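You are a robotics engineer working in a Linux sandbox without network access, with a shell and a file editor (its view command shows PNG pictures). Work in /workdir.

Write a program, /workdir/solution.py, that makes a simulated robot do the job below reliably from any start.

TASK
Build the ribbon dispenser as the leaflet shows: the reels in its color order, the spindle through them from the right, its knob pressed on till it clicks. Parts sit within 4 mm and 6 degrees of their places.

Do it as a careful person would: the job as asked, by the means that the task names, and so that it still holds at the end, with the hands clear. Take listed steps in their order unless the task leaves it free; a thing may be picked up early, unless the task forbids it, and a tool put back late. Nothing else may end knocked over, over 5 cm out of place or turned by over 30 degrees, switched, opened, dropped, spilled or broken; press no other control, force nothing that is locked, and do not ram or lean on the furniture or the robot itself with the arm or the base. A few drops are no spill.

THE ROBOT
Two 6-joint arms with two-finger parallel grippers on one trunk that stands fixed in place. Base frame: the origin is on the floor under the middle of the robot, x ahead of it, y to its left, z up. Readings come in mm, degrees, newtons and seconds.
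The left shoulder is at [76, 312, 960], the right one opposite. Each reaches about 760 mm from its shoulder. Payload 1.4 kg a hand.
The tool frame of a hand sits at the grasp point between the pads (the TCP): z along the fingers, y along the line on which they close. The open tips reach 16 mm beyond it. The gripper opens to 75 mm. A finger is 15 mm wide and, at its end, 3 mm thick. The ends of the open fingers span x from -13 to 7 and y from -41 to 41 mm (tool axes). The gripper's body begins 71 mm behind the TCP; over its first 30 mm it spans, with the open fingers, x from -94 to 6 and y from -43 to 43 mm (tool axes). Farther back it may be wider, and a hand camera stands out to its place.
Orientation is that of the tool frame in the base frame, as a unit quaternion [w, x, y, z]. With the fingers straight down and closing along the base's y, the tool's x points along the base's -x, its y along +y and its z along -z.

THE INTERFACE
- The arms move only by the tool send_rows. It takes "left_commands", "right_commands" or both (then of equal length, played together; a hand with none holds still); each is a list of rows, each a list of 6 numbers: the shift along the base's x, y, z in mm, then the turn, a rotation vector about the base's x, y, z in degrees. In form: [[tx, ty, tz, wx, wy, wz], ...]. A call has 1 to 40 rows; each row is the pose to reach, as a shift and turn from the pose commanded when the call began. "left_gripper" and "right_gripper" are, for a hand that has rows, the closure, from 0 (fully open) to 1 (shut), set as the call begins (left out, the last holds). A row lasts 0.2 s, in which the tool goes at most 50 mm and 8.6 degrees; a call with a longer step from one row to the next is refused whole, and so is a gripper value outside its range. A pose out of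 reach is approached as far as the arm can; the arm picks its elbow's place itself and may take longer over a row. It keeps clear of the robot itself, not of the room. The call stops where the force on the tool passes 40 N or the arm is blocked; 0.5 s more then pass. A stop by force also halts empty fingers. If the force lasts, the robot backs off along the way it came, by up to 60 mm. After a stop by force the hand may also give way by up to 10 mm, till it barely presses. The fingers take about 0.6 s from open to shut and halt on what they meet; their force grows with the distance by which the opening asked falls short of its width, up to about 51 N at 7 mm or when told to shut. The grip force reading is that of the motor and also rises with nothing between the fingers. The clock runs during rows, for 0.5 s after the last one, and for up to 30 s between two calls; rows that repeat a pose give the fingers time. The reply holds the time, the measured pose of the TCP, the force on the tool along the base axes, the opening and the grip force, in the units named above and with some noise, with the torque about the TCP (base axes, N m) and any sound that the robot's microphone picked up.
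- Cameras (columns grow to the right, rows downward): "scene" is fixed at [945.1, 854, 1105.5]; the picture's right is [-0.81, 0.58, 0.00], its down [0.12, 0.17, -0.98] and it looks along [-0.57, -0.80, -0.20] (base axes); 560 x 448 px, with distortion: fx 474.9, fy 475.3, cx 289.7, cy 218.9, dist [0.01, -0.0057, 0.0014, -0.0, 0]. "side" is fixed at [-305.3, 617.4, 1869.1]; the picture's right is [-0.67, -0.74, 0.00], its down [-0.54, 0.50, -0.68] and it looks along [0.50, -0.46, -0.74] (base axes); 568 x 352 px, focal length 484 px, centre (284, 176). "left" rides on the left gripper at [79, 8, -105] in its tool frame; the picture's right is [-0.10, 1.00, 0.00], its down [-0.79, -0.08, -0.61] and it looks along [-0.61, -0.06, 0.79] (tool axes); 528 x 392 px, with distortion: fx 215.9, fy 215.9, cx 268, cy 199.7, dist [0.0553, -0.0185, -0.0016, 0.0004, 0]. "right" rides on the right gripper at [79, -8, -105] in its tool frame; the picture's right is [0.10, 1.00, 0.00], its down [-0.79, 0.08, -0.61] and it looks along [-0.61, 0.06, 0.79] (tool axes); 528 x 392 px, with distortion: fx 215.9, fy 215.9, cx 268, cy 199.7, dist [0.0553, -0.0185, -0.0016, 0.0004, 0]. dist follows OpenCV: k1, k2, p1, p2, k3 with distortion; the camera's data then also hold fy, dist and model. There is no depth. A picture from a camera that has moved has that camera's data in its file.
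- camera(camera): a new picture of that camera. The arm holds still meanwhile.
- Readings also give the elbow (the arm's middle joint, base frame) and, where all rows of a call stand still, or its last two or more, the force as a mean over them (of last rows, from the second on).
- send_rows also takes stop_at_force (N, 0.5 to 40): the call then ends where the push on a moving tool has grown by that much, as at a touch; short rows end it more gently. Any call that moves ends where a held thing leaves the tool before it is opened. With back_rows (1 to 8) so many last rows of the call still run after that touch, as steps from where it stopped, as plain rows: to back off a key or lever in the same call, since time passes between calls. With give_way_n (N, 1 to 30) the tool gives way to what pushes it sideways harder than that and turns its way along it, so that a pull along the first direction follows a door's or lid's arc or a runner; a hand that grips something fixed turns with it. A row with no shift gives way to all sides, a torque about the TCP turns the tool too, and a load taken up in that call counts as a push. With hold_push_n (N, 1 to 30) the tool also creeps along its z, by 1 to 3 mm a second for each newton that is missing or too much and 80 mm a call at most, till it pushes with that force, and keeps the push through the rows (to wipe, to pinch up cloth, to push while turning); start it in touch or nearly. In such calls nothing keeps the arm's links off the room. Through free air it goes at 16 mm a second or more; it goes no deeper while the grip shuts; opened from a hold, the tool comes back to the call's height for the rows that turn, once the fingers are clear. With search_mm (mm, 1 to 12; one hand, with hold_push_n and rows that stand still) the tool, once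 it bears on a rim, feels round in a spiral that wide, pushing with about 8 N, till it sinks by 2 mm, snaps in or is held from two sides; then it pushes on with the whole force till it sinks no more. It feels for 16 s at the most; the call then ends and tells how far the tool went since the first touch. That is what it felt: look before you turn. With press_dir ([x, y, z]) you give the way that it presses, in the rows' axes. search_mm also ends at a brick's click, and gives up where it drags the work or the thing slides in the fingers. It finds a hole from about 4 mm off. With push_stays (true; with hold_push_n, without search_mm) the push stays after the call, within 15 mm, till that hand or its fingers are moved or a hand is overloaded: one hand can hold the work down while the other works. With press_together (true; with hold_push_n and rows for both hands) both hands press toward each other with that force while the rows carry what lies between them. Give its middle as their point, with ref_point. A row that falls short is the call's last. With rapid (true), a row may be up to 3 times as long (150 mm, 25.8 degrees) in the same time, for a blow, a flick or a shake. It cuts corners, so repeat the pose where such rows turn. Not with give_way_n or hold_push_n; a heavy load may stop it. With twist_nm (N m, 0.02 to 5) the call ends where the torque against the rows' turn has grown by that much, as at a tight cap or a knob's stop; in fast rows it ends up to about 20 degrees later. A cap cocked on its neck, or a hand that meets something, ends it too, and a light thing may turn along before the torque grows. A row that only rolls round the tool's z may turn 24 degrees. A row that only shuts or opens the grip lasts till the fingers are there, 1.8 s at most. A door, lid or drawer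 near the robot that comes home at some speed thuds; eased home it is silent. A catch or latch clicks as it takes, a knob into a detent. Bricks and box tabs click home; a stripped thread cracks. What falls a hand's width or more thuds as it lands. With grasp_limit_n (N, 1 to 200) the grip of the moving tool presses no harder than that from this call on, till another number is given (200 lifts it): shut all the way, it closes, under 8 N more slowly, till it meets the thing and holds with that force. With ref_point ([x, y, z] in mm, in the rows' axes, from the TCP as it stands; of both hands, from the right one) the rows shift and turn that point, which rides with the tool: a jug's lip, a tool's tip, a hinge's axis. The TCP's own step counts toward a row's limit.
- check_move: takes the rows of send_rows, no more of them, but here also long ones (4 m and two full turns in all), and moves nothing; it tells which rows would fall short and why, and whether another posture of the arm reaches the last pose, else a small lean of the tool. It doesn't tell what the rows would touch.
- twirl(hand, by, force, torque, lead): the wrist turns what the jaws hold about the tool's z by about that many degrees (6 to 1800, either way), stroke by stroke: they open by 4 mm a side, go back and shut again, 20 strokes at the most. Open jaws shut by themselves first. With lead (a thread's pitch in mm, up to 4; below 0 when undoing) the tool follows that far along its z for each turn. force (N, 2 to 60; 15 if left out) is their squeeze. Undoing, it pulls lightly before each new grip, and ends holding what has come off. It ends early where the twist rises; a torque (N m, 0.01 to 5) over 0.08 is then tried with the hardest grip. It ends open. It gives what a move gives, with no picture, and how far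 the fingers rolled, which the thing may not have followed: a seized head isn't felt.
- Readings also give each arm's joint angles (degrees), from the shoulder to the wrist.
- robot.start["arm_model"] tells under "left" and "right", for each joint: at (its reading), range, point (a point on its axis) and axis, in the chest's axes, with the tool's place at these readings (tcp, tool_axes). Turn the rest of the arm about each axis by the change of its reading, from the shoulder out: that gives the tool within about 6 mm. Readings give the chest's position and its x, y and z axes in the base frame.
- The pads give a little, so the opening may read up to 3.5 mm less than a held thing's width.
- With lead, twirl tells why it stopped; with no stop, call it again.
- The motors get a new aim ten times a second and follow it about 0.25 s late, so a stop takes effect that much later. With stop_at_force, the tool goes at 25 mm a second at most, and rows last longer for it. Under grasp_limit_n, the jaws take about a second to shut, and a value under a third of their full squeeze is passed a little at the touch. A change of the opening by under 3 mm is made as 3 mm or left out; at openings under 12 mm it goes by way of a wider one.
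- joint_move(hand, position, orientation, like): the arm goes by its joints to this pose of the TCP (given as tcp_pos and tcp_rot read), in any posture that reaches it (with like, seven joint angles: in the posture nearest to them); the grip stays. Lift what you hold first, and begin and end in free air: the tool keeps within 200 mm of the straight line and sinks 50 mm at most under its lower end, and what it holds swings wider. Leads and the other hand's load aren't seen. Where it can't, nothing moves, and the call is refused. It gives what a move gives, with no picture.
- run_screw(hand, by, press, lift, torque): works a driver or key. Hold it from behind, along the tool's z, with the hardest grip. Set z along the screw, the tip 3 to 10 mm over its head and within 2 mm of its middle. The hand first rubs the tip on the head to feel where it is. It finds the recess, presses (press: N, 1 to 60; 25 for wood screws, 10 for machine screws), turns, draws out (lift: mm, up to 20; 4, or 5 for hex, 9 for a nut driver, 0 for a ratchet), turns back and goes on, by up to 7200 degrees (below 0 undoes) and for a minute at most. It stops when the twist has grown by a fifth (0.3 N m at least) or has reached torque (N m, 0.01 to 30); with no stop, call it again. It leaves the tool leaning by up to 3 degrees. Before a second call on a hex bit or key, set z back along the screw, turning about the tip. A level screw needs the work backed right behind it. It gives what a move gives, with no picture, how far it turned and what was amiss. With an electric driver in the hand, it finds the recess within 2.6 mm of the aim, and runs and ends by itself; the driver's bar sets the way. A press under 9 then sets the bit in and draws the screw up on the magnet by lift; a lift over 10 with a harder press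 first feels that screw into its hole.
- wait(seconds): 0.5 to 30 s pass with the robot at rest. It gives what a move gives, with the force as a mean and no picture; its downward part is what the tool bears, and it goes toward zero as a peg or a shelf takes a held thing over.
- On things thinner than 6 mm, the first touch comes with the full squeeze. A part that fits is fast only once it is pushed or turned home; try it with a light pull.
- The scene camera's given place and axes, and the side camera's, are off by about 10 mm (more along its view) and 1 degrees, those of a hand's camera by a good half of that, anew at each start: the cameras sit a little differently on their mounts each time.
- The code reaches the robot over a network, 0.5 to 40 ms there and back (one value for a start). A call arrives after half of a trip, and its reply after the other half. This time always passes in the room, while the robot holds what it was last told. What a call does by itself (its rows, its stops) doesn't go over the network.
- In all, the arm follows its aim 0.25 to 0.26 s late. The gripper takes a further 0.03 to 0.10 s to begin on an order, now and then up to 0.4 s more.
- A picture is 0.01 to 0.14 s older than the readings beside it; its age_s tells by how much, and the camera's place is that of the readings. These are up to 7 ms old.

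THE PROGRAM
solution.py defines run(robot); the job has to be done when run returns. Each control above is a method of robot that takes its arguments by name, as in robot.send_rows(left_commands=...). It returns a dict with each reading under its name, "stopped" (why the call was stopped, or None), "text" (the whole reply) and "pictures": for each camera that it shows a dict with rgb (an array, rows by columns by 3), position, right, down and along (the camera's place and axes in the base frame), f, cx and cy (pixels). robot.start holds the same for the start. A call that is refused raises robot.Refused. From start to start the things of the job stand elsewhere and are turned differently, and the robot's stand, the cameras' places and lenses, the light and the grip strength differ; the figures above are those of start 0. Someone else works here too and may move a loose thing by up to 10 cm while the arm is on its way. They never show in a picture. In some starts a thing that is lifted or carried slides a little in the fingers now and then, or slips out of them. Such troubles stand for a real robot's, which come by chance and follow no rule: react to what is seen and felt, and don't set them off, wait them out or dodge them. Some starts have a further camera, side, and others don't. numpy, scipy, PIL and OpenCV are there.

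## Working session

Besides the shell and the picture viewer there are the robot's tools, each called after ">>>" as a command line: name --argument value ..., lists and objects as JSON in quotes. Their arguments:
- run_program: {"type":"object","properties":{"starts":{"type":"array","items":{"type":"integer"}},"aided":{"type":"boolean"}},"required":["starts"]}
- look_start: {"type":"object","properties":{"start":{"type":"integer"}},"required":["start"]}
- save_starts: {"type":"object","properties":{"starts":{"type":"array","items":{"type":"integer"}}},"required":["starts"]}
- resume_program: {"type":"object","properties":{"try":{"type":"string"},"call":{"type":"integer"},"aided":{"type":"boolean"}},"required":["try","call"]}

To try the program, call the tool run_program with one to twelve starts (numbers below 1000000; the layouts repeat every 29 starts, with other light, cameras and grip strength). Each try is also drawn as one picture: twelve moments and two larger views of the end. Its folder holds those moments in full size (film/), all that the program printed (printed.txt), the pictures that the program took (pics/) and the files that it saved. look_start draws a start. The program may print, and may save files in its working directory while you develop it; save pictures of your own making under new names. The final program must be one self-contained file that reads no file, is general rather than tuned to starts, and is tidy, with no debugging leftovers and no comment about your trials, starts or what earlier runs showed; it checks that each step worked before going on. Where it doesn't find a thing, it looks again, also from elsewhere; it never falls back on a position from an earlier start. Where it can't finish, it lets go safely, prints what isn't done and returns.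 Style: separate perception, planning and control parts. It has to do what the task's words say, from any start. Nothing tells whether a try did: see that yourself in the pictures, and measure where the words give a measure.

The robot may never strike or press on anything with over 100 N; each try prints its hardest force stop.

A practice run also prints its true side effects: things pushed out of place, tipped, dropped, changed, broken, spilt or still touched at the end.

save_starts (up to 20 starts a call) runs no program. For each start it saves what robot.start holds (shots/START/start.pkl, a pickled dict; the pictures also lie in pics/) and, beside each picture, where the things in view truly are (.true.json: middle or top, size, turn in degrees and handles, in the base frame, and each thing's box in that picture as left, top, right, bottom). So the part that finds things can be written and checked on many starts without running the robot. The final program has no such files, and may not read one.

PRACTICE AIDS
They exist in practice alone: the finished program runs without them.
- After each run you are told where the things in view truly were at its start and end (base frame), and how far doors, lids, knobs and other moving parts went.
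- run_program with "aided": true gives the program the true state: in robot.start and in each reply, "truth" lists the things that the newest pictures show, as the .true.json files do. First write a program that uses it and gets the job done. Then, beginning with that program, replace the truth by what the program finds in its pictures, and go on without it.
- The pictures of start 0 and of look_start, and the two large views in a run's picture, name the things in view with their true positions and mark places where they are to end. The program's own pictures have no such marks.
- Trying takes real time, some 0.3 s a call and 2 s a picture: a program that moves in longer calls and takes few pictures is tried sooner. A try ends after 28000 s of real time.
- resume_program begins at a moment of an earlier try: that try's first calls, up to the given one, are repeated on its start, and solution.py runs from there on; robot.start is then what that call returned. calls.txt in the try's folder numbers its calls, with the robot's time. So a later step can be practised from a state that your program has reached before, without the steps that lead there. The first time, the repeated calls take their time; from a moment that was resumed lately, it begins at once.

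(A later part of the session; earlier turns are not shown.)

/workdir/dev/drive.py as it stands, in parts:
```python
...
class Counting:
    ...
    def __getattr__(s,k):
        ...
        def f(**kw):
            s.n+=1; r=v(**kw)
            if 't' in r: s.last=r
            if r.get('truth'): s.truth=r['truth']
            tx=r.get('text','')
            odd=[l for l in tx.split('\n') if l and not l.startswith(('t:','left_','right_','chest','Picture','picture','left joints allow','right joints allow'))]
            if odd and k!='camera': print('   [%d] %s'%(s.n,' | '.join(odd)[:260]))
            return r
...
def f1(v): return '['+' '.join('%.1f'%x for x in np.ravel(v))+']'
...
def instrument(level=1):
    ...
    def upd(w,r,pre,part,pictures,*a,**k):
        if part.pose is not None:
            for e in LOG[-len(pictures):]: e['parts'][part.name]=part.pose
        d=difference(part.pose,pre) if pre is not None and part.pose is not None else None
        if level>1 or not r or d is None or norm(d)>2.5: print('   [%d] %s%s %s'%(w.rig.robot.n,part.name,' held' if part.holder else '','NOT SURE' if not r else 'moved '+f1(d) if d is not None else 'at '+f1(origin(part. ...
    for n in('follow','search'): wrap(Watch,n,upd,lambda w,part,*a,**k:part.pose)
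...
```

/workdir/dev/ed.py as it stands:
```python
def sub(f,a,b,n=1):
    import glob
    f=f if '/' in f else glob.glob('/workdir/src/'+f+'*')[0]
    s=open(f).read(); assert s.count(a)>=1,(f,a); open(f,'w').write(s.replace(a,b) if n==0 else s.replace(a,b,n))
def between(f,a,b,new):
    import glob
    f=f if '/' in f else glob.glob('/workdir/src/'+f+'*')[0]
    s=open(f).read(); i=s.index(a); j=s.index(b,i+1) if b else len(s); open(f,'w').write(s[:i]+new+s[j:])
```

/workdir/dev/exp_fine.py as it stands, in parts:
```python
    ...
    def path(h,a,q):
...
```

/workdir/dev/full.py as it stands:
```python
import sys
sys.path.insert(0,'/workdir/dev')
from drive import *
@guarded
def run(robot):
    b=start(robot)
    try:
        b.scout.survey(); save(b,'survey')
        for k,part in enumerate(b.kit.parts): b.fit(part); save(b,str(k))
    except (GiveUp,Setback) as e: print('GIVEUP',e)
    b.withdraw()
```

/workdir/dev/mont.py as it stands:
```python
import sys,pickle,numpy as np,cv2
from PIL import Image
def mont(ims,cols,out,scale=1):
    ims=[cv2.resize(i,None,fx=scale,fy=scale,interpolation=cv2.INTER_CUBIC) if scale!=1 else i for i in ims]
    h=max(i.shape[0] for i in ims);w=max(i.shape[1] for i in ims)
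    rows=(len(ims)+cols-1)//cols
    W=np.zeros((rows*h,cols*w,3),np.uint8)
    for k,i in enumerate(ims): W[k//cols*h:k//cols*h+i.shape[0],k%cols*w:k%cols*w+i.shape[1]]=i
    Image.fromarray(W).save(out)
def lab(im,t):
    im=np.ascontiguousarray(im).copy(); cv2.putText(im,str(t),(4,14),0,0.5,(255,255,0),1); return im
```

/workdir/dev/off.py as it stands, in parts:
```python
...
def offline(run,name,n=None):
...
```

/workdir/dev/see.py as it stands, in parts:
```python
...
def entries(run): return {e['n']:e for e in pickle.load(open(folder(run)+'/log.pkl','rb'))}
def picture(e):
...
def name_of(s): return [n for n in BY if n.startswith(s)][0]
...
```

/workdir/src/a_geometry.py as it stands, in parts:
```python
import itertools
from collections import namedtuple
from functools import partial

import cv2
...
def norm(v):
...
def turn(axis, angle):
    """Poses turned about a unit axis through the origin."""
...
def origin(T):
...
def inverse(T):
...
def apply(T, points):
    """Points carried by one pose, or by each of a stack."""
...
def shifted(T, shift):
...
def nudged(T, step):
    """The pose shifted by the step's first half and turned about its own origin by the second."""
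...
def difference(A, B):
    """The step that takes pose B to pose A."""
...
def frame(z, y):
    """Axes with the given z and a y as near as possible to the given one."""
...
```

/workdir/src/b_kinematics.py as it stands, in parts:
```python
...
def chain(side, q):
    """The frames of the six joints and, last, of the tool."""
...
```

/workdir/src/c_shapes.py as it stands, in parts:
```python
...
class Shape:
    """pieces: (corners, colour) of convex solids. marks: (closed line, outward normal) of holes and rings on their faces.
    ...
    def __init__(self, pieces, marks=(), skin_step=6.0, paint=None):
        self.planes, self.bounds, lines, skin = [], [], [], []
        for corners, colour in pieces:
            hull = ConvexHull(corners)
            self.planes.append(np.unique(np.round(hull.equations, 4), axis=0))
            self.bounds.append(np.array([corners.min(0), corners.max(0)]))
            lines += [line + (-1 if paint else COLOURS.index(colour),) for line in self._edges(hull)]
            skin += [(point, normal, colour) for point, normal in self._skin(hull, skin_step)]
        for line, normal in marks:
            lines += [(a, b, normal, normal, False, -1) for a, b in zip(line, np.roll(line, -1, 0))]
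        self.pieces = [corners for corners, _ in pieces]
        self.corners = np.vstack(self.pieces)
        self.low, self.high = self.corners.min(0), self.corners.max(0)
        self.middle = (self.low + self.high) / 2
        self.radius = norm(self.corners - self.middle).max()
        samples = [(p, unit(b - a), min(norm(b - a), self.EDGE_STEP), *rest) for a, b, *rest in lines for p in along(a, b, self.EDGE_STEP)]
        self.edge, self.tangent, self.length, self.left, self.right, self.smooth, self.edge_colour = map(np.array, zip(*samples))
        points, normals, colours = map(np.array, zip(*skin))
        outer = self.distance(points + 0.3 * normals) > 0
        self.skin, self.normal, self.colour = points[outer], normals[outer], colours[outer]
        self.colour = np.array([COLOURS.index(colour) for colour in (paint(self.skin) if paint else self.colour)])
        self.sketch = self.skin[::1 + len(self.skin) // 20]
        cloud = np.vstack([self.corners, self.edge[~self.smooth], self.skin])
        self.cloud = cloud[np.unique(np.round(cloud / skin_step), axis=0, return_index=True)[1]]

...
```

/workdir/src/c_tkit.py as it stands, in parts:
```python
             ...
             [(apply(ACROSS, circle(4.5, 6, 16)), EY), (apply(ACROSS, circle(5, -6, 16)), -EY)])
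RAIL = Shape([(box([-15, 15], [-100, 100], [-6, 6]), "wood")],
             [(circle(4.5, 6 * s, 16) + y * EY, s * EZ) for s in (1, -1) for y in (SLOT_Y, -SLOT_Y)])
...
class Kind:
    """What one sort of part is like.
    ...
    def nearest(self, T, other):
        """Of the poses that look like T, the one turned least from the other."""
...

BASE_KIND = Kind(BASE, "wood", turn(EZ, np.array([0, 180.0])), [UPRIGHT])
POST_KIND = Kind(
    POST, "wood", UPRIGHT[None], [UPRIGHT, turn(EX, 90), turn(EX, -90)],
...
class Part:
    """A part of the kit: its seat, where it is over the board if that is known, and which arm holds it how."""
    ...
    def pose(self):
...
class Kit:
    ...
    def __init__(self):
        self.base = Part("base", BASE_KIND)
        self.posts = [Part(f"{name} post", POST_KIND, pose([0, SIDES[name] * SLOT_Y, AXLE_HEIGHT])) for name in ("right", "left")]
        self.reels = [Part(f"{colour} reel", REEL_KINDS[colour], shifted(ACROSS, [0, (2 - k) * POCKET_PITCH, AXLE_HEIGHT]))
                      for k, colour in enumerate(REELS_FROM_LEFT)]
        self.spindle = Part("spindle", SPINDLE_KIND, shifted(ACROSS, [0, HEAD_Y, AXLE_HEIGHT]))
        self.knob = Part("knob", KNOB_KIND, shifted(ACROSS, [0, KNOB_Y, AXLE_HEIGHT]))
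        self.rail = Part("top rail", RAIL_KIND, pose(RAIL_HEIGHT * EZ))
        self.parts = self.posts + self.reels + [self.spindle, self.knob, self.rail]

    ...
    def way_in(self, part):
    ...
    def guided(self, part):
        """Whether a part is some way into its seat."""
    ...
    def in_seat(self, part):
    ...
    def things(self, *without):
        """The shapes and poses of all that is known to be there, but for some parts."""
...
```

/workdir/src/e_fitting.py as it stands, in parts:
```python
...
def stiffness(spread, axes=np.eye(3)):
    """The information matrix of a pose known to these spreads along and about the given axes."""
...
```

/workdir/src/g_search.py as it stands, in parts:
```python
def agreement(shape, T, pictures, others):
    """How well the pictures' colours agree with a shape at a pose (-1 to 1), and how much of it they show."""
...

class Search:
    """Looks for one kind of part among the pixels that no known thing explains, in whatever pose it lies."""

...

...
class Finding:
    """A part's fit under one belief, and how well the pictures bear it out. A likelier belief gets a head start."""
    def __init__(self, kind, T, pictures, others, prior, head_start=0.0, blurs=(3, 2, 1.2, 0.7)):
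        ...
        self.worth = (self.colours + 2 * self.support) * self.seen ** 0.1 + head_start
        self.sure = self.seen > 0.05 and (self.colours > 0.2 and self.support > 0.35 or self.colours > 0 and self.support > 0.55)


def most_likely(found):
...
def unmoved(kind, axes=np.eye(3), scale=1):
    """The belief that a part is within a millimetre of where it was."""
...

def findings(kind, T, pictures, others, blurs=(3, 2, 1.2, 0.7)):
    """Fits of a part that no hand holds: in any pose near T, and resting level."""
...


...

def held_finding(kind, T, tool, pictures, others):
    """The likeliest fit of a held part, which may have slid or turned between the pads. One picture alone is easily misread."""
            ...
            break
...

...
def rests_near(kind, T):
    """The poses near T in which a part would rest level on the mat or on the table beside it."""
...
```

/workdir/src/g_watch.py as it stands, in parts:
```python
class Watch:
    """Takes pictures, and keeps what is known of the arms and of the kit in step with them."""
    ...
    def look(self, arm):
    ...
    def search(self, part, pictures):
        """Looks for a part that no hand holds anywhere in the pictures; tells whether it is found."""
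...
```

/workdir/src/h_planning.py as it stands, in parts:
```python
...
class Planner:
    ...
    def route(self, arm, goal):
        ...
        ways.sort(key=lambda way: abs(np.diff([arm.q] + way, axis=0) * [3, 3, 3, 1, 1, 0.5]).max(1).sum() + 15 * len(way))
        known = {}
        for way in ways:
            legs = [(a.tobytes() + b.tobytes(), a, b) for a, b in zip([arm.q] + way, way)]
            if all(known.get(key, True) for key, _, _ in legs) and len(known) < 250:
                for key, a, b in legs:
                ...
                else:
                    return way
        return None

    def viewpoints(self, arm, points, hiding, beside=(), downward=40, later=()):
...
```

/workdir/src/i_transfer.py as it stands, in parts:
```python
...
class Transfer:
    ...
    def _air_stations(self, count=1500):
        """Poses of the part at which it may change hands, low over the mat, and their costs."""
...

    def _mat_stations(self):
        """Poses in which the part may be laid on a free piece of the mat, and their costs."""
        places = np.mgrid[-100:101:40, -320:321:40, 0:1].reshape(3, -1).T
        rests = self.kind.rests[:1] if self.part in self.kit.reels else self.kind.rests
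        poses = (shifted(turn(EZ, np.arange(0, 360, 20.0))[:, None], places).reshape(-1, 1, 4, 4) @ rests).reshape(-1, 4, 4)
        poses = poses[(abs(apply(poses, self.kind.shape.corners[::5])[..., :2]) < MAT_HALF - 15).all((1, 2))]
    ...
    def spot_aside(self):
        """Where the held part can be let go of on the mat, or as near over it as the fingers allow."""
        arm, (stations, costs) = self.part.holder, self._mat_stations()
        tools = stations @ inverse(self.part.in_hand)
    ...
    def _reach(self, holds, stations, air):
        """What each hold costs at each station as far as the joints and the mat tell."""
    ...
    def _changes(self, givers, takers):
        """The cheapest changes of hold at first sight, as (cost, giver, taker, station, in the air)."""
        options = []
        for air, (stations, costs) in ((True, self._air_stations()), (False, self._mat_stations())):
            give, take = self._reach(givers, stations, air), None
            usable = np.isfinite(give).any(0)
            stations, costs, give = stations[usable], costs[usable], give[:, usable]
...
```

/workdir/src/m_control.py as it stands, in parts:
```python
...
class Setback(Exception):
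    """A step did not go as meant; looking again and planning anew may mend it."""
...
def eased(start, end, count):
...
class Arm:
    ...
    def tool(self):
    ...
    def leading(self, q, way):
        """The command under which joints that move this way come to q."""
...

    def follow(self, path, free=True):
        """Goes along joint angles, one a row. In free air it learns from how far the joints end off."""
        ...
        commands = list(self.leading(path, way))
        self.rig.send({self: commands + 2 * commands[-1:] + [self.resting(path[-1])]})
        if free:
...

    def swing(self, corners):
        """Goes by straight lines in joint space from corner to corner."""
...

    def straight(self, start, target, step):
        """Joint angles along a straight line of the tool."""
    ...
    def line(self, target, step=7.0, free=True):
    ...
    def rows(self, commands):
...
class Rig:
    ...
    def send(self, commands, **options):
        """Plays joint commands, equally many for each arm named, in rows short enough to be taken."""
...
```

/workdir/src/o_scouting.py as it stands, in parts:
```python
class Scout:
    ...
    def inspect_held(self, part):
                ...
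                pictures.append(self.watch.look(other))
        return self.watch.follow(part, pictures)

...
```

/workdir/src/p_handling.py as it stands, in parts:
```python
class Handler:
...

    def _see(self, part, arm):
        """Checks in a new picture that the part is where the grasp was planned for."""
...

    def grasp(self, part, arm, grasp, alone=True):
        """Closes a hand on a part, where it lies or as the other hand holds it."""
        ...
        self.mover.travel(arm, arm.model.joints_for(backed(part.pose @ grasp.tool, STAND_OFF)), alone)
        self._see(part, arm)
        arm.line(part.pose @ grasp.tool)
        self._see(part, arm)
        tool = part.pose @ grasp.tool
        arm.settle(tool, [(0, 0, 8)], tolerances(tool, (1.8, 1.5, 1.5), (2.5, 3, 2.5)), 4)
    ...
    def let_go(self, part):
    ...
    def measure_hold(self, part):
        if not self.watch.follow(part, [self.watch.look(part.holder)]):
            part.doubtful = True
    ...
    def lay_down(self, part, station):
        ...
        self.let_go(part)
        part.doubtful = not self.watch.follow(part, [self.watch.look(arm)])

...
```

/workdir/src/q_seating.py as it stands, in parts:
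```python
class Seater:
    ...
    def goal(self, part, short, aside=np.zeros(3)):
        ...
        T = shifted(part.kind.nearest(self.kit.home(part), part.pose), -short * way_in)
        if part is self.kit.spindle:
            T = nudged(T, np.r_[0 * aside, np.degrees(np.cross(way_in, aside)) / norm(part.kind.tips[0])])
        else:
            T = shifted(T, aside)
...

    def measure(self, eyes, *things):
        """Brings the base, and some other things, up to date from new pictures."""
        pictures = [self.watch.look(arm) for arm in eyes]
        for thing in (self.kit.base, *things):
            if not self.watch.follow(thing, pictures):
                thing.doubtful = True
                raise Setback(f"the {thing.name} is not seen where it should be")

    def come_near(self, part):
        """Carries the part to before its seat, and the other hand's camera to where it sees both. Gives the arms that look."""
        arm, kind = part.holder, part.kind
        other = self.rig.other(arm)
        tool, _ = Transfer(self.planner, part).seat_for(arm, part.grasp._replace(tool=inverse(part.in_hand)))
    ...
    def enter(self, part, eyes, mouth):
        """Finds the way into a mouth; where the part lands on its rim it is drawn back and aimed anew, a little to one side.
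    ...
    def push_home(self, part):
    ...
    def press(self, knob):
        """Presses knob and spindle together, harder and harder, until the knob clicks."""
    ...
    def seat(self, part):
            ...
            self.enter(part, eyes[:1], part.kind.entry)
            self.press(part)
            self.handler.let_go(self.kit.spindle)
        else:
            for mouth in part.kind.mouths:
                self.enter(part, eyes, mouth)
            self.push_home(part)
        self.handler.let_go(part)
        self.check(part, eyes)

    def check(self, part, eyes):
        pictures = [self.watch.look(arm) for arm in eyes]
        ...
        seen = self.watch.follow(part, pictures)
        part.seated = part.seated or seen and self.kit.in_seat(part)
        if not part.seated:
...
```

```bash
cd /workdir; python3 - <<'E'
import sys; sys.path.insert(0,'dev')
from ed import *
sub('a_',"from collections import namedtuple\n","from collections import namedtuple\nfrom enum import Enum\n")
sub('c_shapes',"""        self.pieces = [corners for corners, _ in pieces]
""","""        self.pieces, self.marks, self.skin_step = [corners for corners, _ in pieces], marks, skin_step
""")
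sub('c_tkit',"""RAIL = Shape([(box([-15, 15]""","""POST_SEATS = [pose([0, y, AXLE_HEIGHT]) for y in (-SLOT_Y, SLOT_Y)]
FRAME = Shape([(corners, "wood") for corners in BASE.pieces + [apply(T, POST.pieces[k]) for T in POST_SEATS for k in (0, 2)]],
              [(apply(T, line), normal) for T in POST_SEATS for line, normal in POST.marks], skin_step=8)
RAIL = Shape([(box([-15, 15]""")
sub('c_tkit',"""BASE_KIND = Kind(BASE, "wood", turn(EZ, np.array([0, 180.0])), [UPRIGHT])
""","""BASE_KIND, FRAME_KIND = (Kind(shape, "wood", turn(EZ, np.array([0, 180.0])), [UPRIGHT]) for shape in (BASE, FRAME))
""")
sub('c_tkit',"""[Part(f"{name} post", POST_KIND, pose([0, SIDES[name] * SLOT_Y, AXLE_HEIGHT])) for name in ("right", "left")]""",
 """[Part(f"{name} post", POST_KIND, seat) for name, seat in zip(("right", "left"), POST_SEATS)]""")
sub('g_search',"""        self.sure = self.seen > 0.05 and (self.colours > 0.2 and self.support > 0.35 or self.colours > 0 and self.support > 0.55)
""","""        self.sure = shows_enough(kind.shape, self.seen) and (self.colours > 0.2 and self.support > 0.35 or self.colours > 0 and self.support > 0.55)
""")
sub('g_search',"""class Search:
""",'''def shows_enough(shape, seen):
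    """Whether so much of a shape's skin is enough to judge by."""
    return seen > min(0.05, 1200 / (len(shape.skin) * shape.skin_step ** 2))


class Search:
''')
between('g_search',"def findings(","def held_finding(",'''def base_findings(kind, T, pictures, others, blurs=(3, 2, 1.2, 0.7)):
    """Fits of the base, which always stands level: shifted freely, and about where it was."""
    start = pose(origin(T) * [1, 1, 0], frame(EZ, T[:3, 1]))
    return [Finding(kind, start, pictures, others, stiffness([shift, shift, 0.05, 0.05, 0.05, yaw]), head_start, blurs)
            for shift, yaw, head_start in ((5, 5, 0), (0.8, 0.3, 0.1))]


def findings(kind, T, pictures, others, blurs=(3, 2, 1.2, 0.7)):
    """Fits of a part that no hand holds: in any pose near T, and resting level."""
    if kind in (BASE_KIND, FRAME_KIND):
        return base_findings(kind, T, pictures, others, blurs)
    free, level = Finding(kind, T, pictures, others, stiffness([5, 5, 2, 5, 5, 8]), 0, blurs), stiffness([5, 5, 0.05, 0.05, 0.05, 8])
    head_start = 0.15 if len(pictures) > 1 else 0.3
    return [free] + [Finding(kind, rest, pictures, others, level, head_start, blurs) for rest in rests_near(kind, free.pose)]


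def seat_findings(kind, T, home, way_in, pictures, others):
    """Fits of a part that its seat guides: at home, and slid back along its way in."""
    home = kind.nearest(home, T)
    sliding = unmoved(kind)
    sliding[:3, :3] -= 0.95 * np.outer(way_in, way_in)
    slid = Finding(kind, shifted(home, way_in * min(way_in @ (origin(T) - origin(home)), 0)), pictures, others, sliding, 0.25)
    return [Finding(kind, home, pictures, others, unmoved(kind, scale=0.7), 0.3)] + [slid] * bool(way_in @ (origin(slid.pose) - origin(home)) < 0)


''')
sub('g_watch',"class Watch:",'''class Seen(Enum):
    THERE = "about where it was"
    HIDDEN = "too little in view to tell"
    GONE = "not where it was"


class Watch:''')
between('g_watch',"    def follow(",None,'''    def _lying(self, part, kind, pictures, others):
        """The likeliest fit of a part that no hand holds, near where it was."""
        kit, T = self.kit, part.lies
        found = findings(kind, T, pictures, others)
        if part is not kit.base:
            found.append(Finding(kind, T, pictures, others, unmoved(kind), 0.1 if len(pictures) > 1 else 0.2))
            found += seat_findings(kind, T, kit.home(part), kit.way_in(part), pictures, others) if kit.guided(part) else []
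        if not most_likely(found).sure or part is kit.base and most_likely(found).support < 0.6:
            found += [finding for step in (EX, -EX, EY, -EY) for finding in findings(kind, shifted(T, 6 * step), pictures, others)]
        return most_likely(found)

    def follow(self, part, pictures):
        """Brings a part's pose up to date, in the hand if it is held. The base is seen together with its posts once they stand."""
        kit, T = self.kit, part.pose
        framed = part is kit.base and all(post.seated for post in kit.posts)
        kind, others = (FRAME_KIND, kit.things(part, *kit.posts)) if framed else (part.kind, kit.things(part))
        if not shows_enough(kind.shape, agreement(kind.shape, T, pictures, others)[1]):
            return Seen.HIDDEN
        best = held_finding(kind, T, part.holder.tool(), pictures, others) if part.holder else self._lying(part, kind, pictures, others)
        if not best.sure:
            return Seen.GONE
        if part.holder:
            part.in_hand = inverse(part.holder.tool()) @ kind.nearest(best.pose, T)
        else:
            kit.put(part, kind.nearest(best.pose, T))
        return Seen.THERE
''')
sub('o_',"return self.watch.follow(part, pictures)","return self.watch.follow(part, pictures) is Seen.THERE")
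between('p_',"    def _see(","    def grasp(",'''    def _see(self, part, arm, tool):
        """Checks in a new picture that the part is where a pose of the tool, given in the part's frame, was planned for."""
        planned, pictures = part.pose, [self.watch.look(arm)]
        if self.watch.follow(part, pictures) is Seen.GONE:
            if part.holder and not pictures[0].located:
                raise Setback(f"the {part.name} is not seen in the other hand")
            if not part.holder and not part.seated and not self.watch.search(part, pictures):
                part.doubtful = True
                raise Setback(f"the {part.name} is not where it was")
        if not part.holder:
            part.lies = part.kind.nearest(part.lies, planned)
        change = difference(part.pose @ tool, planned @ tool)
        if norm(change[:3]) > 9 or norm(change[3:]) > 12:
            part.doubtful = not part.holder
            raise Setback(f"the {part.name} is {norm(change[:3]):.0f} mm and {norm(change[3:]):.0f} degrees from where it was")

''')
sub('p_',"""        self._see(part, arm)
        arm.line(part.pose @ grasp.tool)
        self._see(part, arm)
""","""        self._see(part, arm, grasp.tool)
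        arm.line(part.pose @ grasp.tool)
        self._see(part, arm, grasp.tool)
""")
sub('p_',"""        self._see(part, arm)
        arm.line(start)""","""        self._see(part, arm, inverse(part.lies) @ start)
        arm.line(start)""")
sub('p_',"if not self.watch.follow(part, [self.watch.look(part.holder)]):","if self.watch.follow(part, [self.watch.look(part.holder)]) is Seen.GONE:")
sub('p_',"part.doubtful = not self.watch.follow(part, [self.watch.look(arm)])","part.doubtful = self.watch.follow(part, [self.watch.look(arm)]) is not Seen.THERE")
between('q_',"    def measure(","    def come_near(",'''    def measure(self, eyes, *things):
        """Brings the base, and some other things, up to date from new pictures; tells whether they all show."""
        pictures, shown = [self.watch.look(arm) for arm in eyes], True
        for thing in (self.kit.base, *things):
            seen = self.watch.follow(thing, pictures)
            if seen is Seen.GONE:
                thing.doubtful = True
                raise Setback(f"the {thing.name} is not seen where it should be")
            shown &= seen is Seen.THERE
        return shown

''')
sub('q_',"""            if part is self.kit.spindle:
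                self.measure(eyes)
""","""            if part is self.kit.spindle and not self.measure(eyes):
                raise Setback("no picture shows whether the spindle goes in")
""")
sub('q_',"part.seated = part.seated or seen and self.kit.in_seat(part)","part.seated = part.seated or seen is Seen.THERE and self.kit.in_seat(part)")
# drive
sub('dev/drive.py',"""        if level>1 or not r or d is None""","""        if r is Seen.HIDDEN: print('   [%d] %s hidden'%(w.rig.robot.n,part.name)); return
        r=r in(True,Seen.THERE)
        if level>1 or not r or d is None""")
sub('dev/drive.py',"if odd and k!='camera':","if odd and k!='camera' and tx!='every row is in reach':")
E
cat > dev/b3.py <<'E'
from off import *
run,st,name,n=sys.argv[1],sys.argv[2],name_of(sys.argv[3]),[int(x) for x in sys.argv[4:]]
E=entries(run); b=offline(run,st); kit=b.kit
prev=max(k for k in E if k<n[0])
for sh in eval(os.environ.get('SH','[[0]*6]')):
    for p in [kit.base]+kit.parts: p.lies=E[prev]['parts'][p.name]
    part=[p for p in [kit.base]+kit.parts if p.name==name][0]; T=part.lies; kit.put(part,nudged(T,sh))
    pics=[picture(E[k]) for k in n]; t=time.time(); r=b.watch.follow(part,pics); print(run,n,sh,r,f1(difference(part.lies,T)),'%.1fs'%(time.time()-t))
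E
export SH='[[0]*6,[0,-4,0,0,0,0],[0,-8,0,0,0,0],[1,-8,0,0,0,1.5]]'; python3 dev/b3.py 031_start9 6 base 336 337;python3 dev/b3.py 031_start9 6 base 347 348; python3 dev/b3.py 031_start0 6 base 396 397;  python3 dev/b3.py 031_start0 7 base 471; unset SH;  python3 dev/b3.py 031_start9 6 spi 298; python3 dev/b3.py 031_start8 7 spi 406; python3 dev/b3.py 031_start8 7 spi 432
```

```text
031_start9 [336, 337] [0, 0, 0, 0, 0, 0] Seen.THERE [-0.2 0.4 -0.0 0.0 0.0 0.1] 0.1s
031_start9 [336, 337] [0, -4, 0, 0, 0, 0] Seen.THERE [-0.0 -0.1 -0.0 0.0 0.0 0.0] 0.1s
031_start9 [336, 337] [0, -8, 0, 0, 0, 0] Seen.THERE [-1.1 0.6 -0.0 0.0 0.0 0.8] 0.1s
031_start9 [336, 337] [1, -8, 0, 0, 0, 1.5] Seen.THERE [-1.1 0.6 -0.0 0.0 0.0 0.7] 0.1s
031_start9 [347, 348] [0, 0, 0, 0, 0, 0] Seen.THERE [-0.1 0.5 0.0 -0.0 0.0 0.1] 0.1s
031_start9 [347, 348] [0, -4, 0, 0, 0, 0] Seen.THERE [0.1 -0.1 -0.0 -0.0 0.0 0.0] 0.1s
031_start9 [347, 348] [0, -8, 0, 0, 0, 0] Seen.THERE [-0.7 0.6 0.0 -0.0 0.0 0.6] 0.1s
031_start9 [347, 348] [1, -8, 0, 0, 0, 1.5] Seen.THERE [-0.7 0.6 0.0 -0.0 0.0 0.5] 0.1s
031_start0 [396, 397] [0, 0, 0, 0, 0, 0] Seen.THERE [-0.1 -0.2 -0.0 0.0 0.0 0.0] 0.1s
031_start0 [396, 397] [0, -4, 0, 0, 0, 0] Seen.THERE [0.2 -0.6 -0.0 0.0 0.0 -0.1] 0.1s
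031_start0 [396, 397] [0, -8, 0, 0, 0, 0] Seen.THERE [0.6 -1.1 -0.0 -0.0 0.0 -0.1] 0.1s
031_start0 [396, 397] [1, -8, 0, 0, 0, 1.5] Seen.THERE [-0.1 -0.2 -0.0 0.0 0.0 0.0] 0.1s
031_start0 [471] [0, 0, 0, 0, 0, 0] Seen.THERE [0.1 0.3 0.0 -0.0 0.0 0.1] 0.1s
031_start0 [471] [0, -4, 0, 0, 0, 0] Seen.THERE [0.1 0.1 0.0 -0.0 0.0 0.1] 0.1s
031_start0 [471] [0, -8, 0, 0, 0, 0] Seen.THERE [0.1 0.2 0.0 -0.0 0.0 0.1] 0.3s
031_start0 [471] [1, -8, 0, 0, 0, 1.5] Seen.THERE [0.4 0.3 0.0 -0.0 0.0 0.4] 0.3s
031_start9 [298] [0, 0, 0, 0, 0, 0] Seen.THERE [0.0 0.8 -0.0 0.0 0.0 -0.0] 0.0s
031_start8 [406] [0, 0, 0, 0, 0, 0] Seen.THERE [-0.7 0.3 0.3 0.0 -0.0 -0.3] 0.0s
031_start8 [432] [0, 0, 0, 0, 0, 0] Seen.HIDDEN [0.0 0.0 0.0 0.0 0.0 0.0] 0.0s
```

```bash
cd /workdir; python3 - <<'E'
import sys; sys.path.insert(0,'dev')
from ed import *
between('m_',"    def follow(self, path","        self.rig.send({self: commands + 2",'''    def _ways(self, path):
        steps = np.diff(np.vstack([self.q, path]), axis=0)
        return np.sign(steps) * np.clip(abs(steps) / 0.02, 0, 1)

    def follow(self, path, free=True):
        """Goes along joint angles, one a row. In free air it learns from how far the joints end off."""
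        path, start, way = np.array(path), self.q, self._ways(path)
        commands = list(self.leading(path, way))
''')
between('m_',"    def swing(","    def straight(",'''    def _through(self, corners):
        """Joint angles along straight lines in joint space from corner to corner."""
        path = []
        for start, end in zip([self.q] + corners[:-1], corners):
            tools = chain(self.side, np.linspace(start, end, 5))[:, 6]
            length = norm(np.diff(origin(tools), axis=0)).sum()
            path += list(eased(start, end, int(max(length / 20, abs(end - start).max() / 4)) + 3))
        return np.array(path)

    def swing(self, corners):
        self.follow(self._through(corners))

    def may_swing(self, corners):
        """Whether the robot's guard against itself lets the arm go this way."""
        path = self._through(corners)
        commands = self.leading(path, self._ways(path))[::-1][::len(path) // 40 + 1][::-1]
        try:
            return "fall short" not in self.rig.robot.check_move(**{self.name + "_commands": self.rows(commands).tolist()})["text"]
        except self.rig.robot.Refused:
            return True

''')
sub('h_',"""        known = {}
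        for way in ways:""","""        known, refused = {}, 0
        for way in ways:""")
sub('h_',"and len(known) < 250:","and len(known) < 250 and refused < 5:")
sub('h_',"""                else:
                    return way
""","""                else:
                    if arm.may_swing(way):
                        return way
                    refused += 1
""")
sub('i_',"""    def _mat_stations(self):""","""    def _mat_stations(self, rests):""")
sub('i_',"""        rests = self.kind.rests[:1] if self.part in self.kit.reels else self.kind.rests
""","")
sub('i_',"self.part.holder, self._mat_stations()","self.part.holder, self._mat_stations(self.kind.rests)")
sub('i_',"""        options = []
        for air, (stations, costs) in ((True, self._air_stations()), (False, self._mat_stations())):
            give, take = self._reach(givers, stations, air), None
""","""        options, rests = [], self.kind.rests[:1] if self.part in self.kit.reels else self.kind.rests
        for air, (stations, costs) in ((True, self._air_stations()), (False, self._mat_stations(rests))):
            give = self._reach(givers, stations, air)
""")
sub('q_',"""            self.press(part)
            self.handler.let_go(self.kit.spindle)
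        else:
            for mouth in part.kind.mouths:
                self.enter(part, eyes, mouth)
            self.push_home(part)
        self.handler.let_go(part)
""","""            self.press(part)
            for held in (self.kit.spindle, part):
                self.handler.let_go(held)
                held.lies = held.kind.nearest(self.kit.home(held), held.lies)
        else:
            for mouth in part.kind.mouths:
                self.enter(part, eyes, mouth)
            self.push_home(part)
            self.handler.let_go(part)
""")
E
python3 - <<'E'
import sys; sys.path.insert(0,'/workdir/dev')
from lib import *
E
cp dev/full.py solution.py
```

```text
(no output)
```

>>> run_program --starts '[8,9,13,17,23,24,6,15]' --aided true

```text
start 8: the program ran to its end; ended at 608 s after 399 calls; force stops 0; side effects: none; picture: runs/033_start8/film.png
truly, at the start (base frame, mm): dispenser base middle [610.0, -91.0, 771.0], turned -90.0 degrees; end post middle [659.0, 110.0, 799.0], turned -90.0 degrees; end post middle [658.0, 190.0, 799.0], turned -90.0 degrees; ribbon reel middle [535.0, -290.0, 760.0], turned -133.0 degrees; ribbon reel middle [475.0, 256.0, 760.0], turned 52.0 degrees; ribbon reel middle [500.0, -479.0, 760.0], turned 177.0 degrees; ribbon reel middle [439.0, 111.0, 760.0], turned -124.0 degrees; ribbon reel middle [563.0, 159.0, 760.0], turned -122.0 degrees; reel spindle middle [465.0, -97.0, 765.0], turned -180.0 degrees; top rail middle [723.0, -242.0, 755.0], turned -83.0 degrees; spindle knob middle [455.0, -343.0, 759.0], turned -135.0 degrees
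truly, at the end (base frame, mm): dispenser base middle [610.0, -91.0, 771.0], turned -90.0 degrees; end post middle [611.0, -173.0, 805.0], turned -90.0 degrees; end post middle [609.0, -8.0, 805.0], turned -89.0 degrees; ribbon reel middle [610.0, -34.0, 802.0], turned -180.0 degrees; ribbon reel middle [610.0, -62.0, 802.0], turned -173.0 degrees; ribbon reel middle [610.0, -91.0, 802.0], turned -180.0 degrees; ribbon reel middle [469.0, 187.0, 760.0], turned -115.0 degrees; ribbon reel middle [563.0, 159.0, 760.0], turned -122.0 degrees; reel spindle middle [465.0, -97.0, 765.0], turned -180.0 degrees; top rail middle [723.0, -242.0, 755.0], turned -83.0 degrees; spindle knob middle [455.0, -343.0, 759.0], turned -135.0 degrees
pink reel: no clear way is found for the left arm
pink reel: no clear way is found for the left arm
pink reel: no clear way is found for the left arm
pink reel: no clear way is found for the left arm
pink reel: no clear way is found for the left arm
pink reel: no clear way is found for the left arm
GIVEUP the pink reel is not fitted
calls 399 pictures 69 real 522
seated: ['rig', 'lef', 'red', 'yel', 'blu']

start 9: the program ran to its end; ended at 1035 s after 621 calls; force stops 0; side effects: none; picture: runs/033_start9/film.png
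truly, at the start (base frame, mm): dispenser base middle [555.0, -140.0, 771.0], turned -90.0 degrees; end post middle [605.0, 60.0, 799.0], turned -90.0 degrees; end post middle [605.0, 140.0, 799.0], turned -90.0 degrees; ribbon reel middle [546.0, -335.0, 760.0], turned 2.0 degrees; ribbon reel middle [472.0, 229.0, 760.0], turned -142.0 degrees; ribbon reel middle [563.0, -462.0, 760.0], turned -5.0 degrees; ribbon reel middle [378.0, 45.0, 760.0], turned -135.0 degrees; ribbon reel middle [510.0, 110.0, 760.0], turned -122.0 degrees; reel spindle middle [409.0, -145.0, 765.0], turned -180.0 degrees; top rail middle [691.0, -482.0, 753.0], turned -107.0 degrees; spindle knob middle [406.0, -425.0, 759.0], turned 161.0 degrees
truly, at the end (base frame, mm): dispenser base middle [555.0, -140.0, 771.0], turned -90.0 degrees; end post middle [555.0, -222.0, 805.0], turned -90.0 degrees; end post middle [555.0, -58.0, 805.0], turned -90.0 degrees; ribbon reel middle [555.0, -84.0, 802.0], turned -180.0 degrees; ribbon reel middle [555.0, -112.0, 802.0], turned -180.0 degrees; ribbon reel middle [555.0, -139.0, 802.0], turned 0.0 degrees; ribbon reel middle [555.0, -167.0, 802.0], turned 0.0 degrees; ribbon reel middle [555.0, -196.0, 803.0], turned 0.0 degrees; reel spindle middle [555.0, -143.0, 802.0], turned -180.0 degrees; top rail middle [691.0, -482.0, 753.0], turned -107.0 degrees; spindle knob middle [555.0, -41.0, 802.0], turned 180.0 degrees; ribbon dispenser board middle [515.0, -140.0, 752.0], turned -90.0 degrees
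top rail: no clear way is found for the right arm
top rail: no clear way is found for the right arm
top rail: no clear way is found for the right arm
top rail: no clear way is found for the right arm
top rail: no clear way is found for the right arm
top rail: no clear way is found for the right arm
GIVEUP the top rail is not fitted
calls 621 pictures 127 real 816
seated: ['rig', 'lef', 'red', 'yel', 'blu', 'pin', 'gre', 'spi', 'kno']

start 13: the program ran to its end; ended at 313 s after 231 calls; force stops 0; side effects: none; picture: runs/033_start13/film.png
truly, at the start (base frame, mm): dispenser base middle [605.0, -40.0, 771.0], turned -90.0 degrees; end post middle [655.0, 160.0, 799.0], turned -90.0 degrees; end post middle [655.0, 240.0, 799.0], turned -90.0 degrees; ribbon reel middle [565.0, -260.0, 760.0], turned 90.0 degrees; ribbon reel middle [501.0, 351.0, 760.0], turned 30.0 degrees; ribbon reel middle [523.0, -400.0, 760.0], turned 162.0 degrees; ribbon reel middle [475.0, 160.0, 760.0], turned -159.0 degrees; ribbon reel middle [578.0, 196.0, 760.0], turned 72.0 degrees; reel spindle middle [459.0, -46.0, 765.0], turned -180.0 degrees; top rail middle [640.0, -302.0, 760.0], turned 82.0 degrees; spindle knob middle [496.0, -276.0, 759.0], turned 60.0 degrees
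truly, at the end (base frame, mm): dispenser base middle [605.0, -40.0, 771.0], turned -90.0 degrees; end post middle [605.0, -122.0, 805.0], turned -90.0 degrees; end post middle [605.0, 42.0, 805.0], turned -90.0 degrees; ribbon reel middle [565.0, -260.0, 760.0], turned 90.0 degrees; ribbon reel middle [501.0, 351.0, 760.0], turned 30.0 degrees; ribbon reel middle [523.0, -400.0, 760.0], turned 162.0 degrees; ribbon reel middle [475.0, 160.0, 760.0], turned -159.0 degrees; ribbon reel middle [578.0, 196.0, 760.0], turned 72.0 degrees; reel spindle middle [459.0, -46.0, 765.0], turned -180.0 degrees; top rail middle [640.0, -302.0, 760.0], turned 82.0 degrees; spindle knob middle [496.0, -276.0, 759.0], turned 60.0 degrees
red reel: no clear way is found for the right arm
red reel: no clear way is found for the right arm
red reel: no clear way is found for the right arm
red reel: no clear way is found for the right arm
red reel: no clear way is found for the right arm
red reel: no clear way is found for the right arm
GIVEUP the red reel is not fitted
calls 231 pictures 23 real 327
seated: ['rig', 'lef']

start 17: the program ran to its end; ended at 909 s after 533 calls; force stops 0; side effects: none; picture: runs/033_start17/film.png
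truly, at the start (base frame, mm): dispenser base middle [555.0, -90.0, 771.0], turned -90.0 degrees; end post middle [605.0, 110.0, 799.0], turned -90.0 degrees; end post middle [605.0, 190.0, 799.0], turned -90.0 degrees; ribbon reel middle [540.0, -264.0, 760.0], turned 176.0 degrees; ribbon reel middle [444.0, 255.0, 760.0], turned -8.0 degrees; ribbon reel middle [545.0, -422.0, 760.0], turned -158.0 degrees; ribbon reel middle [379.0, 107.0, 760.0], turned 99.0 degrees; ribbon reel middle [510.0, 160.0, 760.0], turned -122.0 degrees; reel spindle middle [409.0, -95.0, 765.0], turned -180.0 degrees; top rail middle [637.0, -418.0, 763.0], turned -80.0 degrees; spindle knob middle [426.0, -306.0, 759.0], turned -134.0 degrees
truly, at the end (base frame, mm): dispenser base middle [555.0, -90.0, 771.0], turned -90.0 degrees; end post middle [555.0, -172.0, 805.0], turned -90.0 degrees; end post middle [555.0, -8.0, 805.0], turned -91.0 degrees; ribbon reel middle [555.0, -34.0, 803.0], turned 180.0 degrees; ribbon reel middle [555.0, -61.0, 802.0], turned 0.0 degrees; ribbon reel middle [555.0, -89.0, 802.0], turned -1.0 degrees; ribbon reel middle [555.0, -117.0, 802.0], turned -180.0 degrees; ribbon reel middle [555.0, -146.0, 802.0], turned -180.0 degrees; reel spindle middle [555.0, -93.0, 802.0], turned -180.0 degrees; top rail middle [637.0, -418.0, 763.0], turned -80.0 degrees; spindle knob middle [426.0, -306.0, 759.0], turned -134.0 degrees
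spindle: the spindle is not seen in its seat
spindle: no clear way is found for the right arm
spindle: no clear way is found for the right arm
spindle: no clear way is found for the right arm
spindle: no clear way is found for the right arm
spindle: no clear way is found for the right arm
GIVEUP the spindle is not fitted
calls 533 pictures 115 real 702
seated: ['rig', 'lef', 'red', 'yel', 'blu', 'pin', 'gre']

start 23: the program ran to its end; ended at 230 s after 190 calls; force stops 0; side effects: none; picture: runs/033_start23/film.png
truly, at the start (base frame, mm): dispenser base middle [455.0, -40.0, 771.0], turned -90.0 degrees; end post middle [505.0, 160.0, 799.0], turned -90.0 degrees; end post middle [505.0, 240.0, 799.0], turned -90.0 degrees; ribbon reel middle [379.0, -237.0, 760.0], turned 55.0 degrees; ribbon reel middle [316.0, 323.0, 760.0], turned 25.0 degrees; ribbon reel middle [402.0, -379.0, 760.0], turned -33.0 degrees; ribbon reel middle [356.0, 116.0, 760.0], turned -118.0 degrees; ribbon reel middle [410.0, 210.0, 760.0], turned -122.0 degrees; reel spindle middle [309.0, -46.0, 765.0], turned -180.0 degrees; top rail middle [582.0, -363.0, 754.0], turned -41.0 degrees; spindle knob middle [233.0, -250.0, 751.0], turned -80.0 degrees; ribbon dispenser board middle [415.0, -40.0, 752.0], turned -90.0 degrees
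truly, at the end (base frame, mm): dispenser base middle [455.0, -40.0, 771.0], turned -90.0 degrees; end post middle [455.0, -122.0, 805.0], turned -91.0 degrees; end post middle [455.0, 42.0, 805.0], turned -90.0 degrees; ribbon reel middle [379.0, -237.0, 760.0], turned 55.0 degrees; ribbon reel middle [316.0, 323.0, 760.0], turned 25.0 degrees; ribbon reel middle [402.0, -379.0, 760.0], turned -33.0 degrees; ribbon reel middle [356.0, 116.0, 760.0], turned -118.0 degrees; ribbon reel middle [410.0, 210.0, 760.0], turned -122.0 degrees; reel spindle middle [309.0, -46.0, 765.0], turned -180.0 degrees; top rail middle [582.0, -363.0, 754.0], turned -41.0 degrees; spindle knob middle [233.0, -250.0, 751.0], turned -80.0 degrees
red reel: no clear way is found for the right arm
red reel: no clear way is found for the right arm
red reel: no clear way is found for the right arm
red reel: no clear way is found for the right arm
red reel: no clear way is found for the right arm
red reel: no clear way is found for the right arm
GIVEUP the red reel is not fitted
calls 190 pictures 18 real 260
seated: ['rig', 'lef']

start 24: the program ran to its end; ended at 558 s after 407 calls; force stops 0; side effects: none; picture: runs/033_start24/film.png
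truly, at the start (base frame, mm): dispenser base middle [605.0, -140.0, 771.0], turned -90.0 degrees; end post middle [655.0, 60.0, 799.0], turned -90.0 degrees; end post middle [655.0, 140.0, 799.0], turned -90.0 degrees; ribbon reel middle [532.0, -311.0, 760.0], turned -162.0 degrees; ribbon reel middle [474.0, 225.0, 760.0], turned -46.0 degrees; ribbon reel middle [533.0, -512.0, 760.0], turned -130.0 degrees; ribbon reel middle [426.0, 61.0, 760.0], turned -100.0 degrees; ribbon reel middle [560.0, 110.0, 760.0], turned -122.0 degrees; reel spindle middle [459.0, -145.0, 765.0], turned -180.0 degrees; top rail middle [753.0, -483.0, 757.0], turned -12.0 degrees; spindle knob middle [437.0, -404.0, 759.0], turned 62.0 degrees
truly, at the end (base frame, mm): dispenser base middle [606.0, -140.0, 771.0], turned -90.0 degrees; end post middle [606.0, -222.0, 805.0], turned -91.0 degrees; end post middle [605.0, -58.0, 805.0], turned -90.0 degrees; ribbon reel middle [532.0, -311.0, 760.0], turned -162.0 degrees; ribbon reel middle [474.0, 225.0, 760.0], turned -46.0 degrees; ribbon reel middle [533.0, -512.0, 760.0], turned -130.0 degrees; ribbon reel middle [426.0, 61.0, 760.0], turned -100.0 degrees; ribbon reel middle [560.0, 110.0, 760.0], turned -122.0 degrees; reel spindle middle [460.0, -145.0, 765.0], turned -180.0 degrees; top rail middle [753.0, -483.0, 757.0], turned -12.0 degrees; spindle knob middle [437.0, -404.0, 759.0], turned 62.0 degrees
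red reel: no clear way is found for the right arm
red reel: no clear way is found for the right arm
red reel: no clear way is found for the right arm
red reel: no clear way is found for the right arm
red reel: no clear way is found for the right arm
red reel: no clear way is found for the right arm
GIVEUP the red reel is not fitted
calls 407 pictures 53 real 503
seated: ['rig', 'lef']

start 6: the program ran to its end; ended at 798 s after 502 calls; force stops 0; side effects: none; picture: runs/033_start6/film.png
truly, at the start (base frame, mm): dispenser base middle [501.0, -133.0, 771.0], turned -90.0 degrees; end post middle [551.0, 67.0, 799.0], turned -90.0 degrees; end post middle [551.0, 147.0, 799.0], turned -90.0 degrees; ribbon reel middle [529.0, -317.0, 760.0], turned 47.0 degrees; ribbon reel middle [412.0, 205.0, 760.0], turned -108.0 degrees; ribbon reel middle [504.0, -511.0, 760.0], turned 65.0 degrees; ribbon reel middle [367.0, 31.0, 760.0], turned 28.0 degrees; ribbon reel middle [456.0, 117.0, 760.0], turned -122.0 degrees; reel spindle middle [355.0, -138.0, 765.0], turned 180.0 degrees; top rail middle [639.0, -478.0, 752.0], turned 105.0 degrees; spindle knob middle [376.0, -406.0, 759.0], turned -155.0 degrees; ribbon dispenser board middle [461.0, -133.0, 752.0], turned -90.0 degrees
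truly, at the end (base frame, mm): dispenser base middle [501.0, -133.0, 771.0], turned -90.0 degrees; end post middle [500.0, -215.0, 805.0], turned -90.0 degrees; end post middle [501.0, -50.0, 805.0], turned -90.0 degrees; ribbon reel middle [501.0, -76.0, 802.0], turned 0.0 degrees; ribbon reel middle [501.0, -104.0, 802.0], turned 0.0 degrees; ribbon reel middle [501.0, -132.0, 802.0], turned 180.0 degrees; ribbon reel middle [501.0, -160.0, 802.0], turned 0.0 degrees; ribbon reel middle [501.0, -188.0, 802.0], turned 180.0 degrees; reel spindle middle [501.0, -136.0, 802.0], turned 180.0 degrees; top rail middle [640.0, -478.0, 752.0], turned 105.0 degrees; spindle knob middle [376.0, -406.0, 759.0], turned -155.0 degrees; ribbon dispenser board middle [461.0, -133.0, 752.0], turned -90.0 degrees
spindle: no clear way is found for the right arm
spindle: no clear way is found for the right arm
spindle: no clear way is found for the right arm
spindle: no clear way is found for the right arm
spindle: no clear way is found for the right arm
spindle: no clear way is found for the right arm
GIVEUP the spindle is not fitted
calls 502 pictures 103 real 644
seated: ['rig', 'lef', 'red', 'yel', 'blu', 'pin', 'gre']

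start 15: the program ran to its end; ended at 973 s after 557 calls; force stops 0; side effects: none; picture: runs/033_start15/film.png
truly, at the start (base frame, mm): dispenser base middle [505.0, -40.0, 771.0], turned -90.0 degrees; end post middle [555.0, 160.0, 799.0], turned -90.0 degrees; end post middle [555.0, 240.0, 799.0], turned -90.0 degrees; ribbon reel middle [443.0, -250.0, 760.0], turned -145.0 degrees; ribbon reel middle [375.0, 260.0, 760.0], turned 127.0 degrees; ribbon reel middle [395.0, -430.0, 760.0], turned 127.0 degrees; ribbon reel middle [329.0, 165.0, 760.0], turned -83.0 degrees; ribbon reel middle [460.0, 210.0, 760.0], turned -122.0 degrees; reel spindle middle [359.0, -45.0, 765.0], turned -180.0 degrees; top rail middle [581.0, -360.0, 762.0], turned -54.0 degrees; spindle knob middle [294.0, -310.0, 755.0], turned 32.0 degrees
truly, at the end (base frame, mm): dispenser base middle [505.0, -40.0, 771.0], turned -90.0 degrees; end post middle [505.0, -122.0, 805.0], turned -90.0 degrees; end post middle [505.0, 42.0, 805.0], turned -90.0 degrees; ribbon reel middle [505.0, 17.0, 802.0], turned -180.0 degrees; ribbon reel middle [505.0, -11.0, 802.0], turned -180.0 degrees; ribbon reel middle [505.0, -39.0, 802.0], turned -180.0 degrees; ribbon reel middle [505.0, -67.0, 802.0], turned -180.0 degrees; ribbon reel middle [505.0, -95.0, 802.0], turned -180.0 degrees; reel spindle middle [505.0, -44.0, 802.0], turned -180.0 degrees; top rail middle [505.0, -40.0, 849.0], turned 90.0 degrees; spindle knob middle [505.0, 59.0, 802.0], turned -180.0 degrees
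yellow reel: no clear way is found for the right arm
yellow reel: no clear way is found for the right arm
calls 557 pictures 125 real 772
seated: ['rig', 'lef', 'red', 'yel', 'blu', 'pin', 'gre', 'spi', 'kno', 'top']
```

```bash
cd /workdir; cat runs/033_*/full.txt | grep "fall short" | sed 's/.*(row [0-9]*: //; s/[0-9.]\+//g' | cut -c1-150 | sort | uniq -c | sort -rn | head; grep -h "fall short" runs/033_start23/full.txt | head -4 | cut -c1-300;  grep -h "fall short" runs/033_start8/full.txt | tail -2 | cut -c1-300; grep -h "fall short" runs/033_start9/full.txt | tail -2 | cut -c1-300
```

```text
    523 joint  at its end ( is at the shoulder); short by  mm and  degrees; another posture of the arm reaches the last pose)
     30 the arm can't take that pose from this posture; short by  mm and  degrees; another posture of the arm reaches the last pose)
     16 the arm is stretched; short by  mm and  degrees; another posture of the arm reaches the last pose)
     11 joint ,  at its end ( is at the shoulder); short by  mm and  degrees; another posture of the arm reaches the last pose)
   [103] right hand would fall short: row 21, 22, 23, 24 (row 21: joint 6 at its end (1 is at the shoulder); short by 5.0 mm and 176.0 degrees; another posture of the arm reaches the last pose)
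   [104] right hand would fall short: row 19, 20, 21, 22, 23, 24, 25, 26, 27, 28 (row 19: joint 4 at its end (1 is at the shoulder); short by 6.0 mm and 203.0 degrees; another posture of the arm reaches the last pose)
   [105] right hand would fall short: row 19, 20, 21, 22, 23, 24, 25, 26, 27 (row 19: joint 4, 6 at its end (1 is at the shoulder); short by 6.0 mm and 175.0 degrees; another posture of the arm reaches the last pose)
   [106] right hand would fall short: row 22, 23, 24 (row 22: joint 6 at its end (1 is at the shoulder); short by 14.0 mm and 173.0 degrees; another posture of the arm reaches the last pose)
   [388] left hand would fall short: row 22 (row 22: joint 4 at its end (1 is at the shoulder); short by 13.0 mm and 313.0 degrees; another posture of the arm reaches the last pose)
   [389] left hand would fall short: row 24, 25, 26, 27, 28, 29 (row 24: joint 4 at its end (1 is at the shoulder); short by 13.0 mm and 311.0 degrees; another posture of the arm reaches the last pose)
   [616] right hand would fall short: row 24, 25, 26, 27, 28, 29, 30 (row 24: the arm is stretched; short by 5.0 mm and 161.0 degrees; another posture of the arm reaches the last pose)
   [617] right hand would fall short: row 26, 27, 28, 29 (row 26: joint 6 at its end (1 is at the shoulder); short by 2.0 mm and 148.0 degrees; another posture of the arm reaches the last pose)
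```

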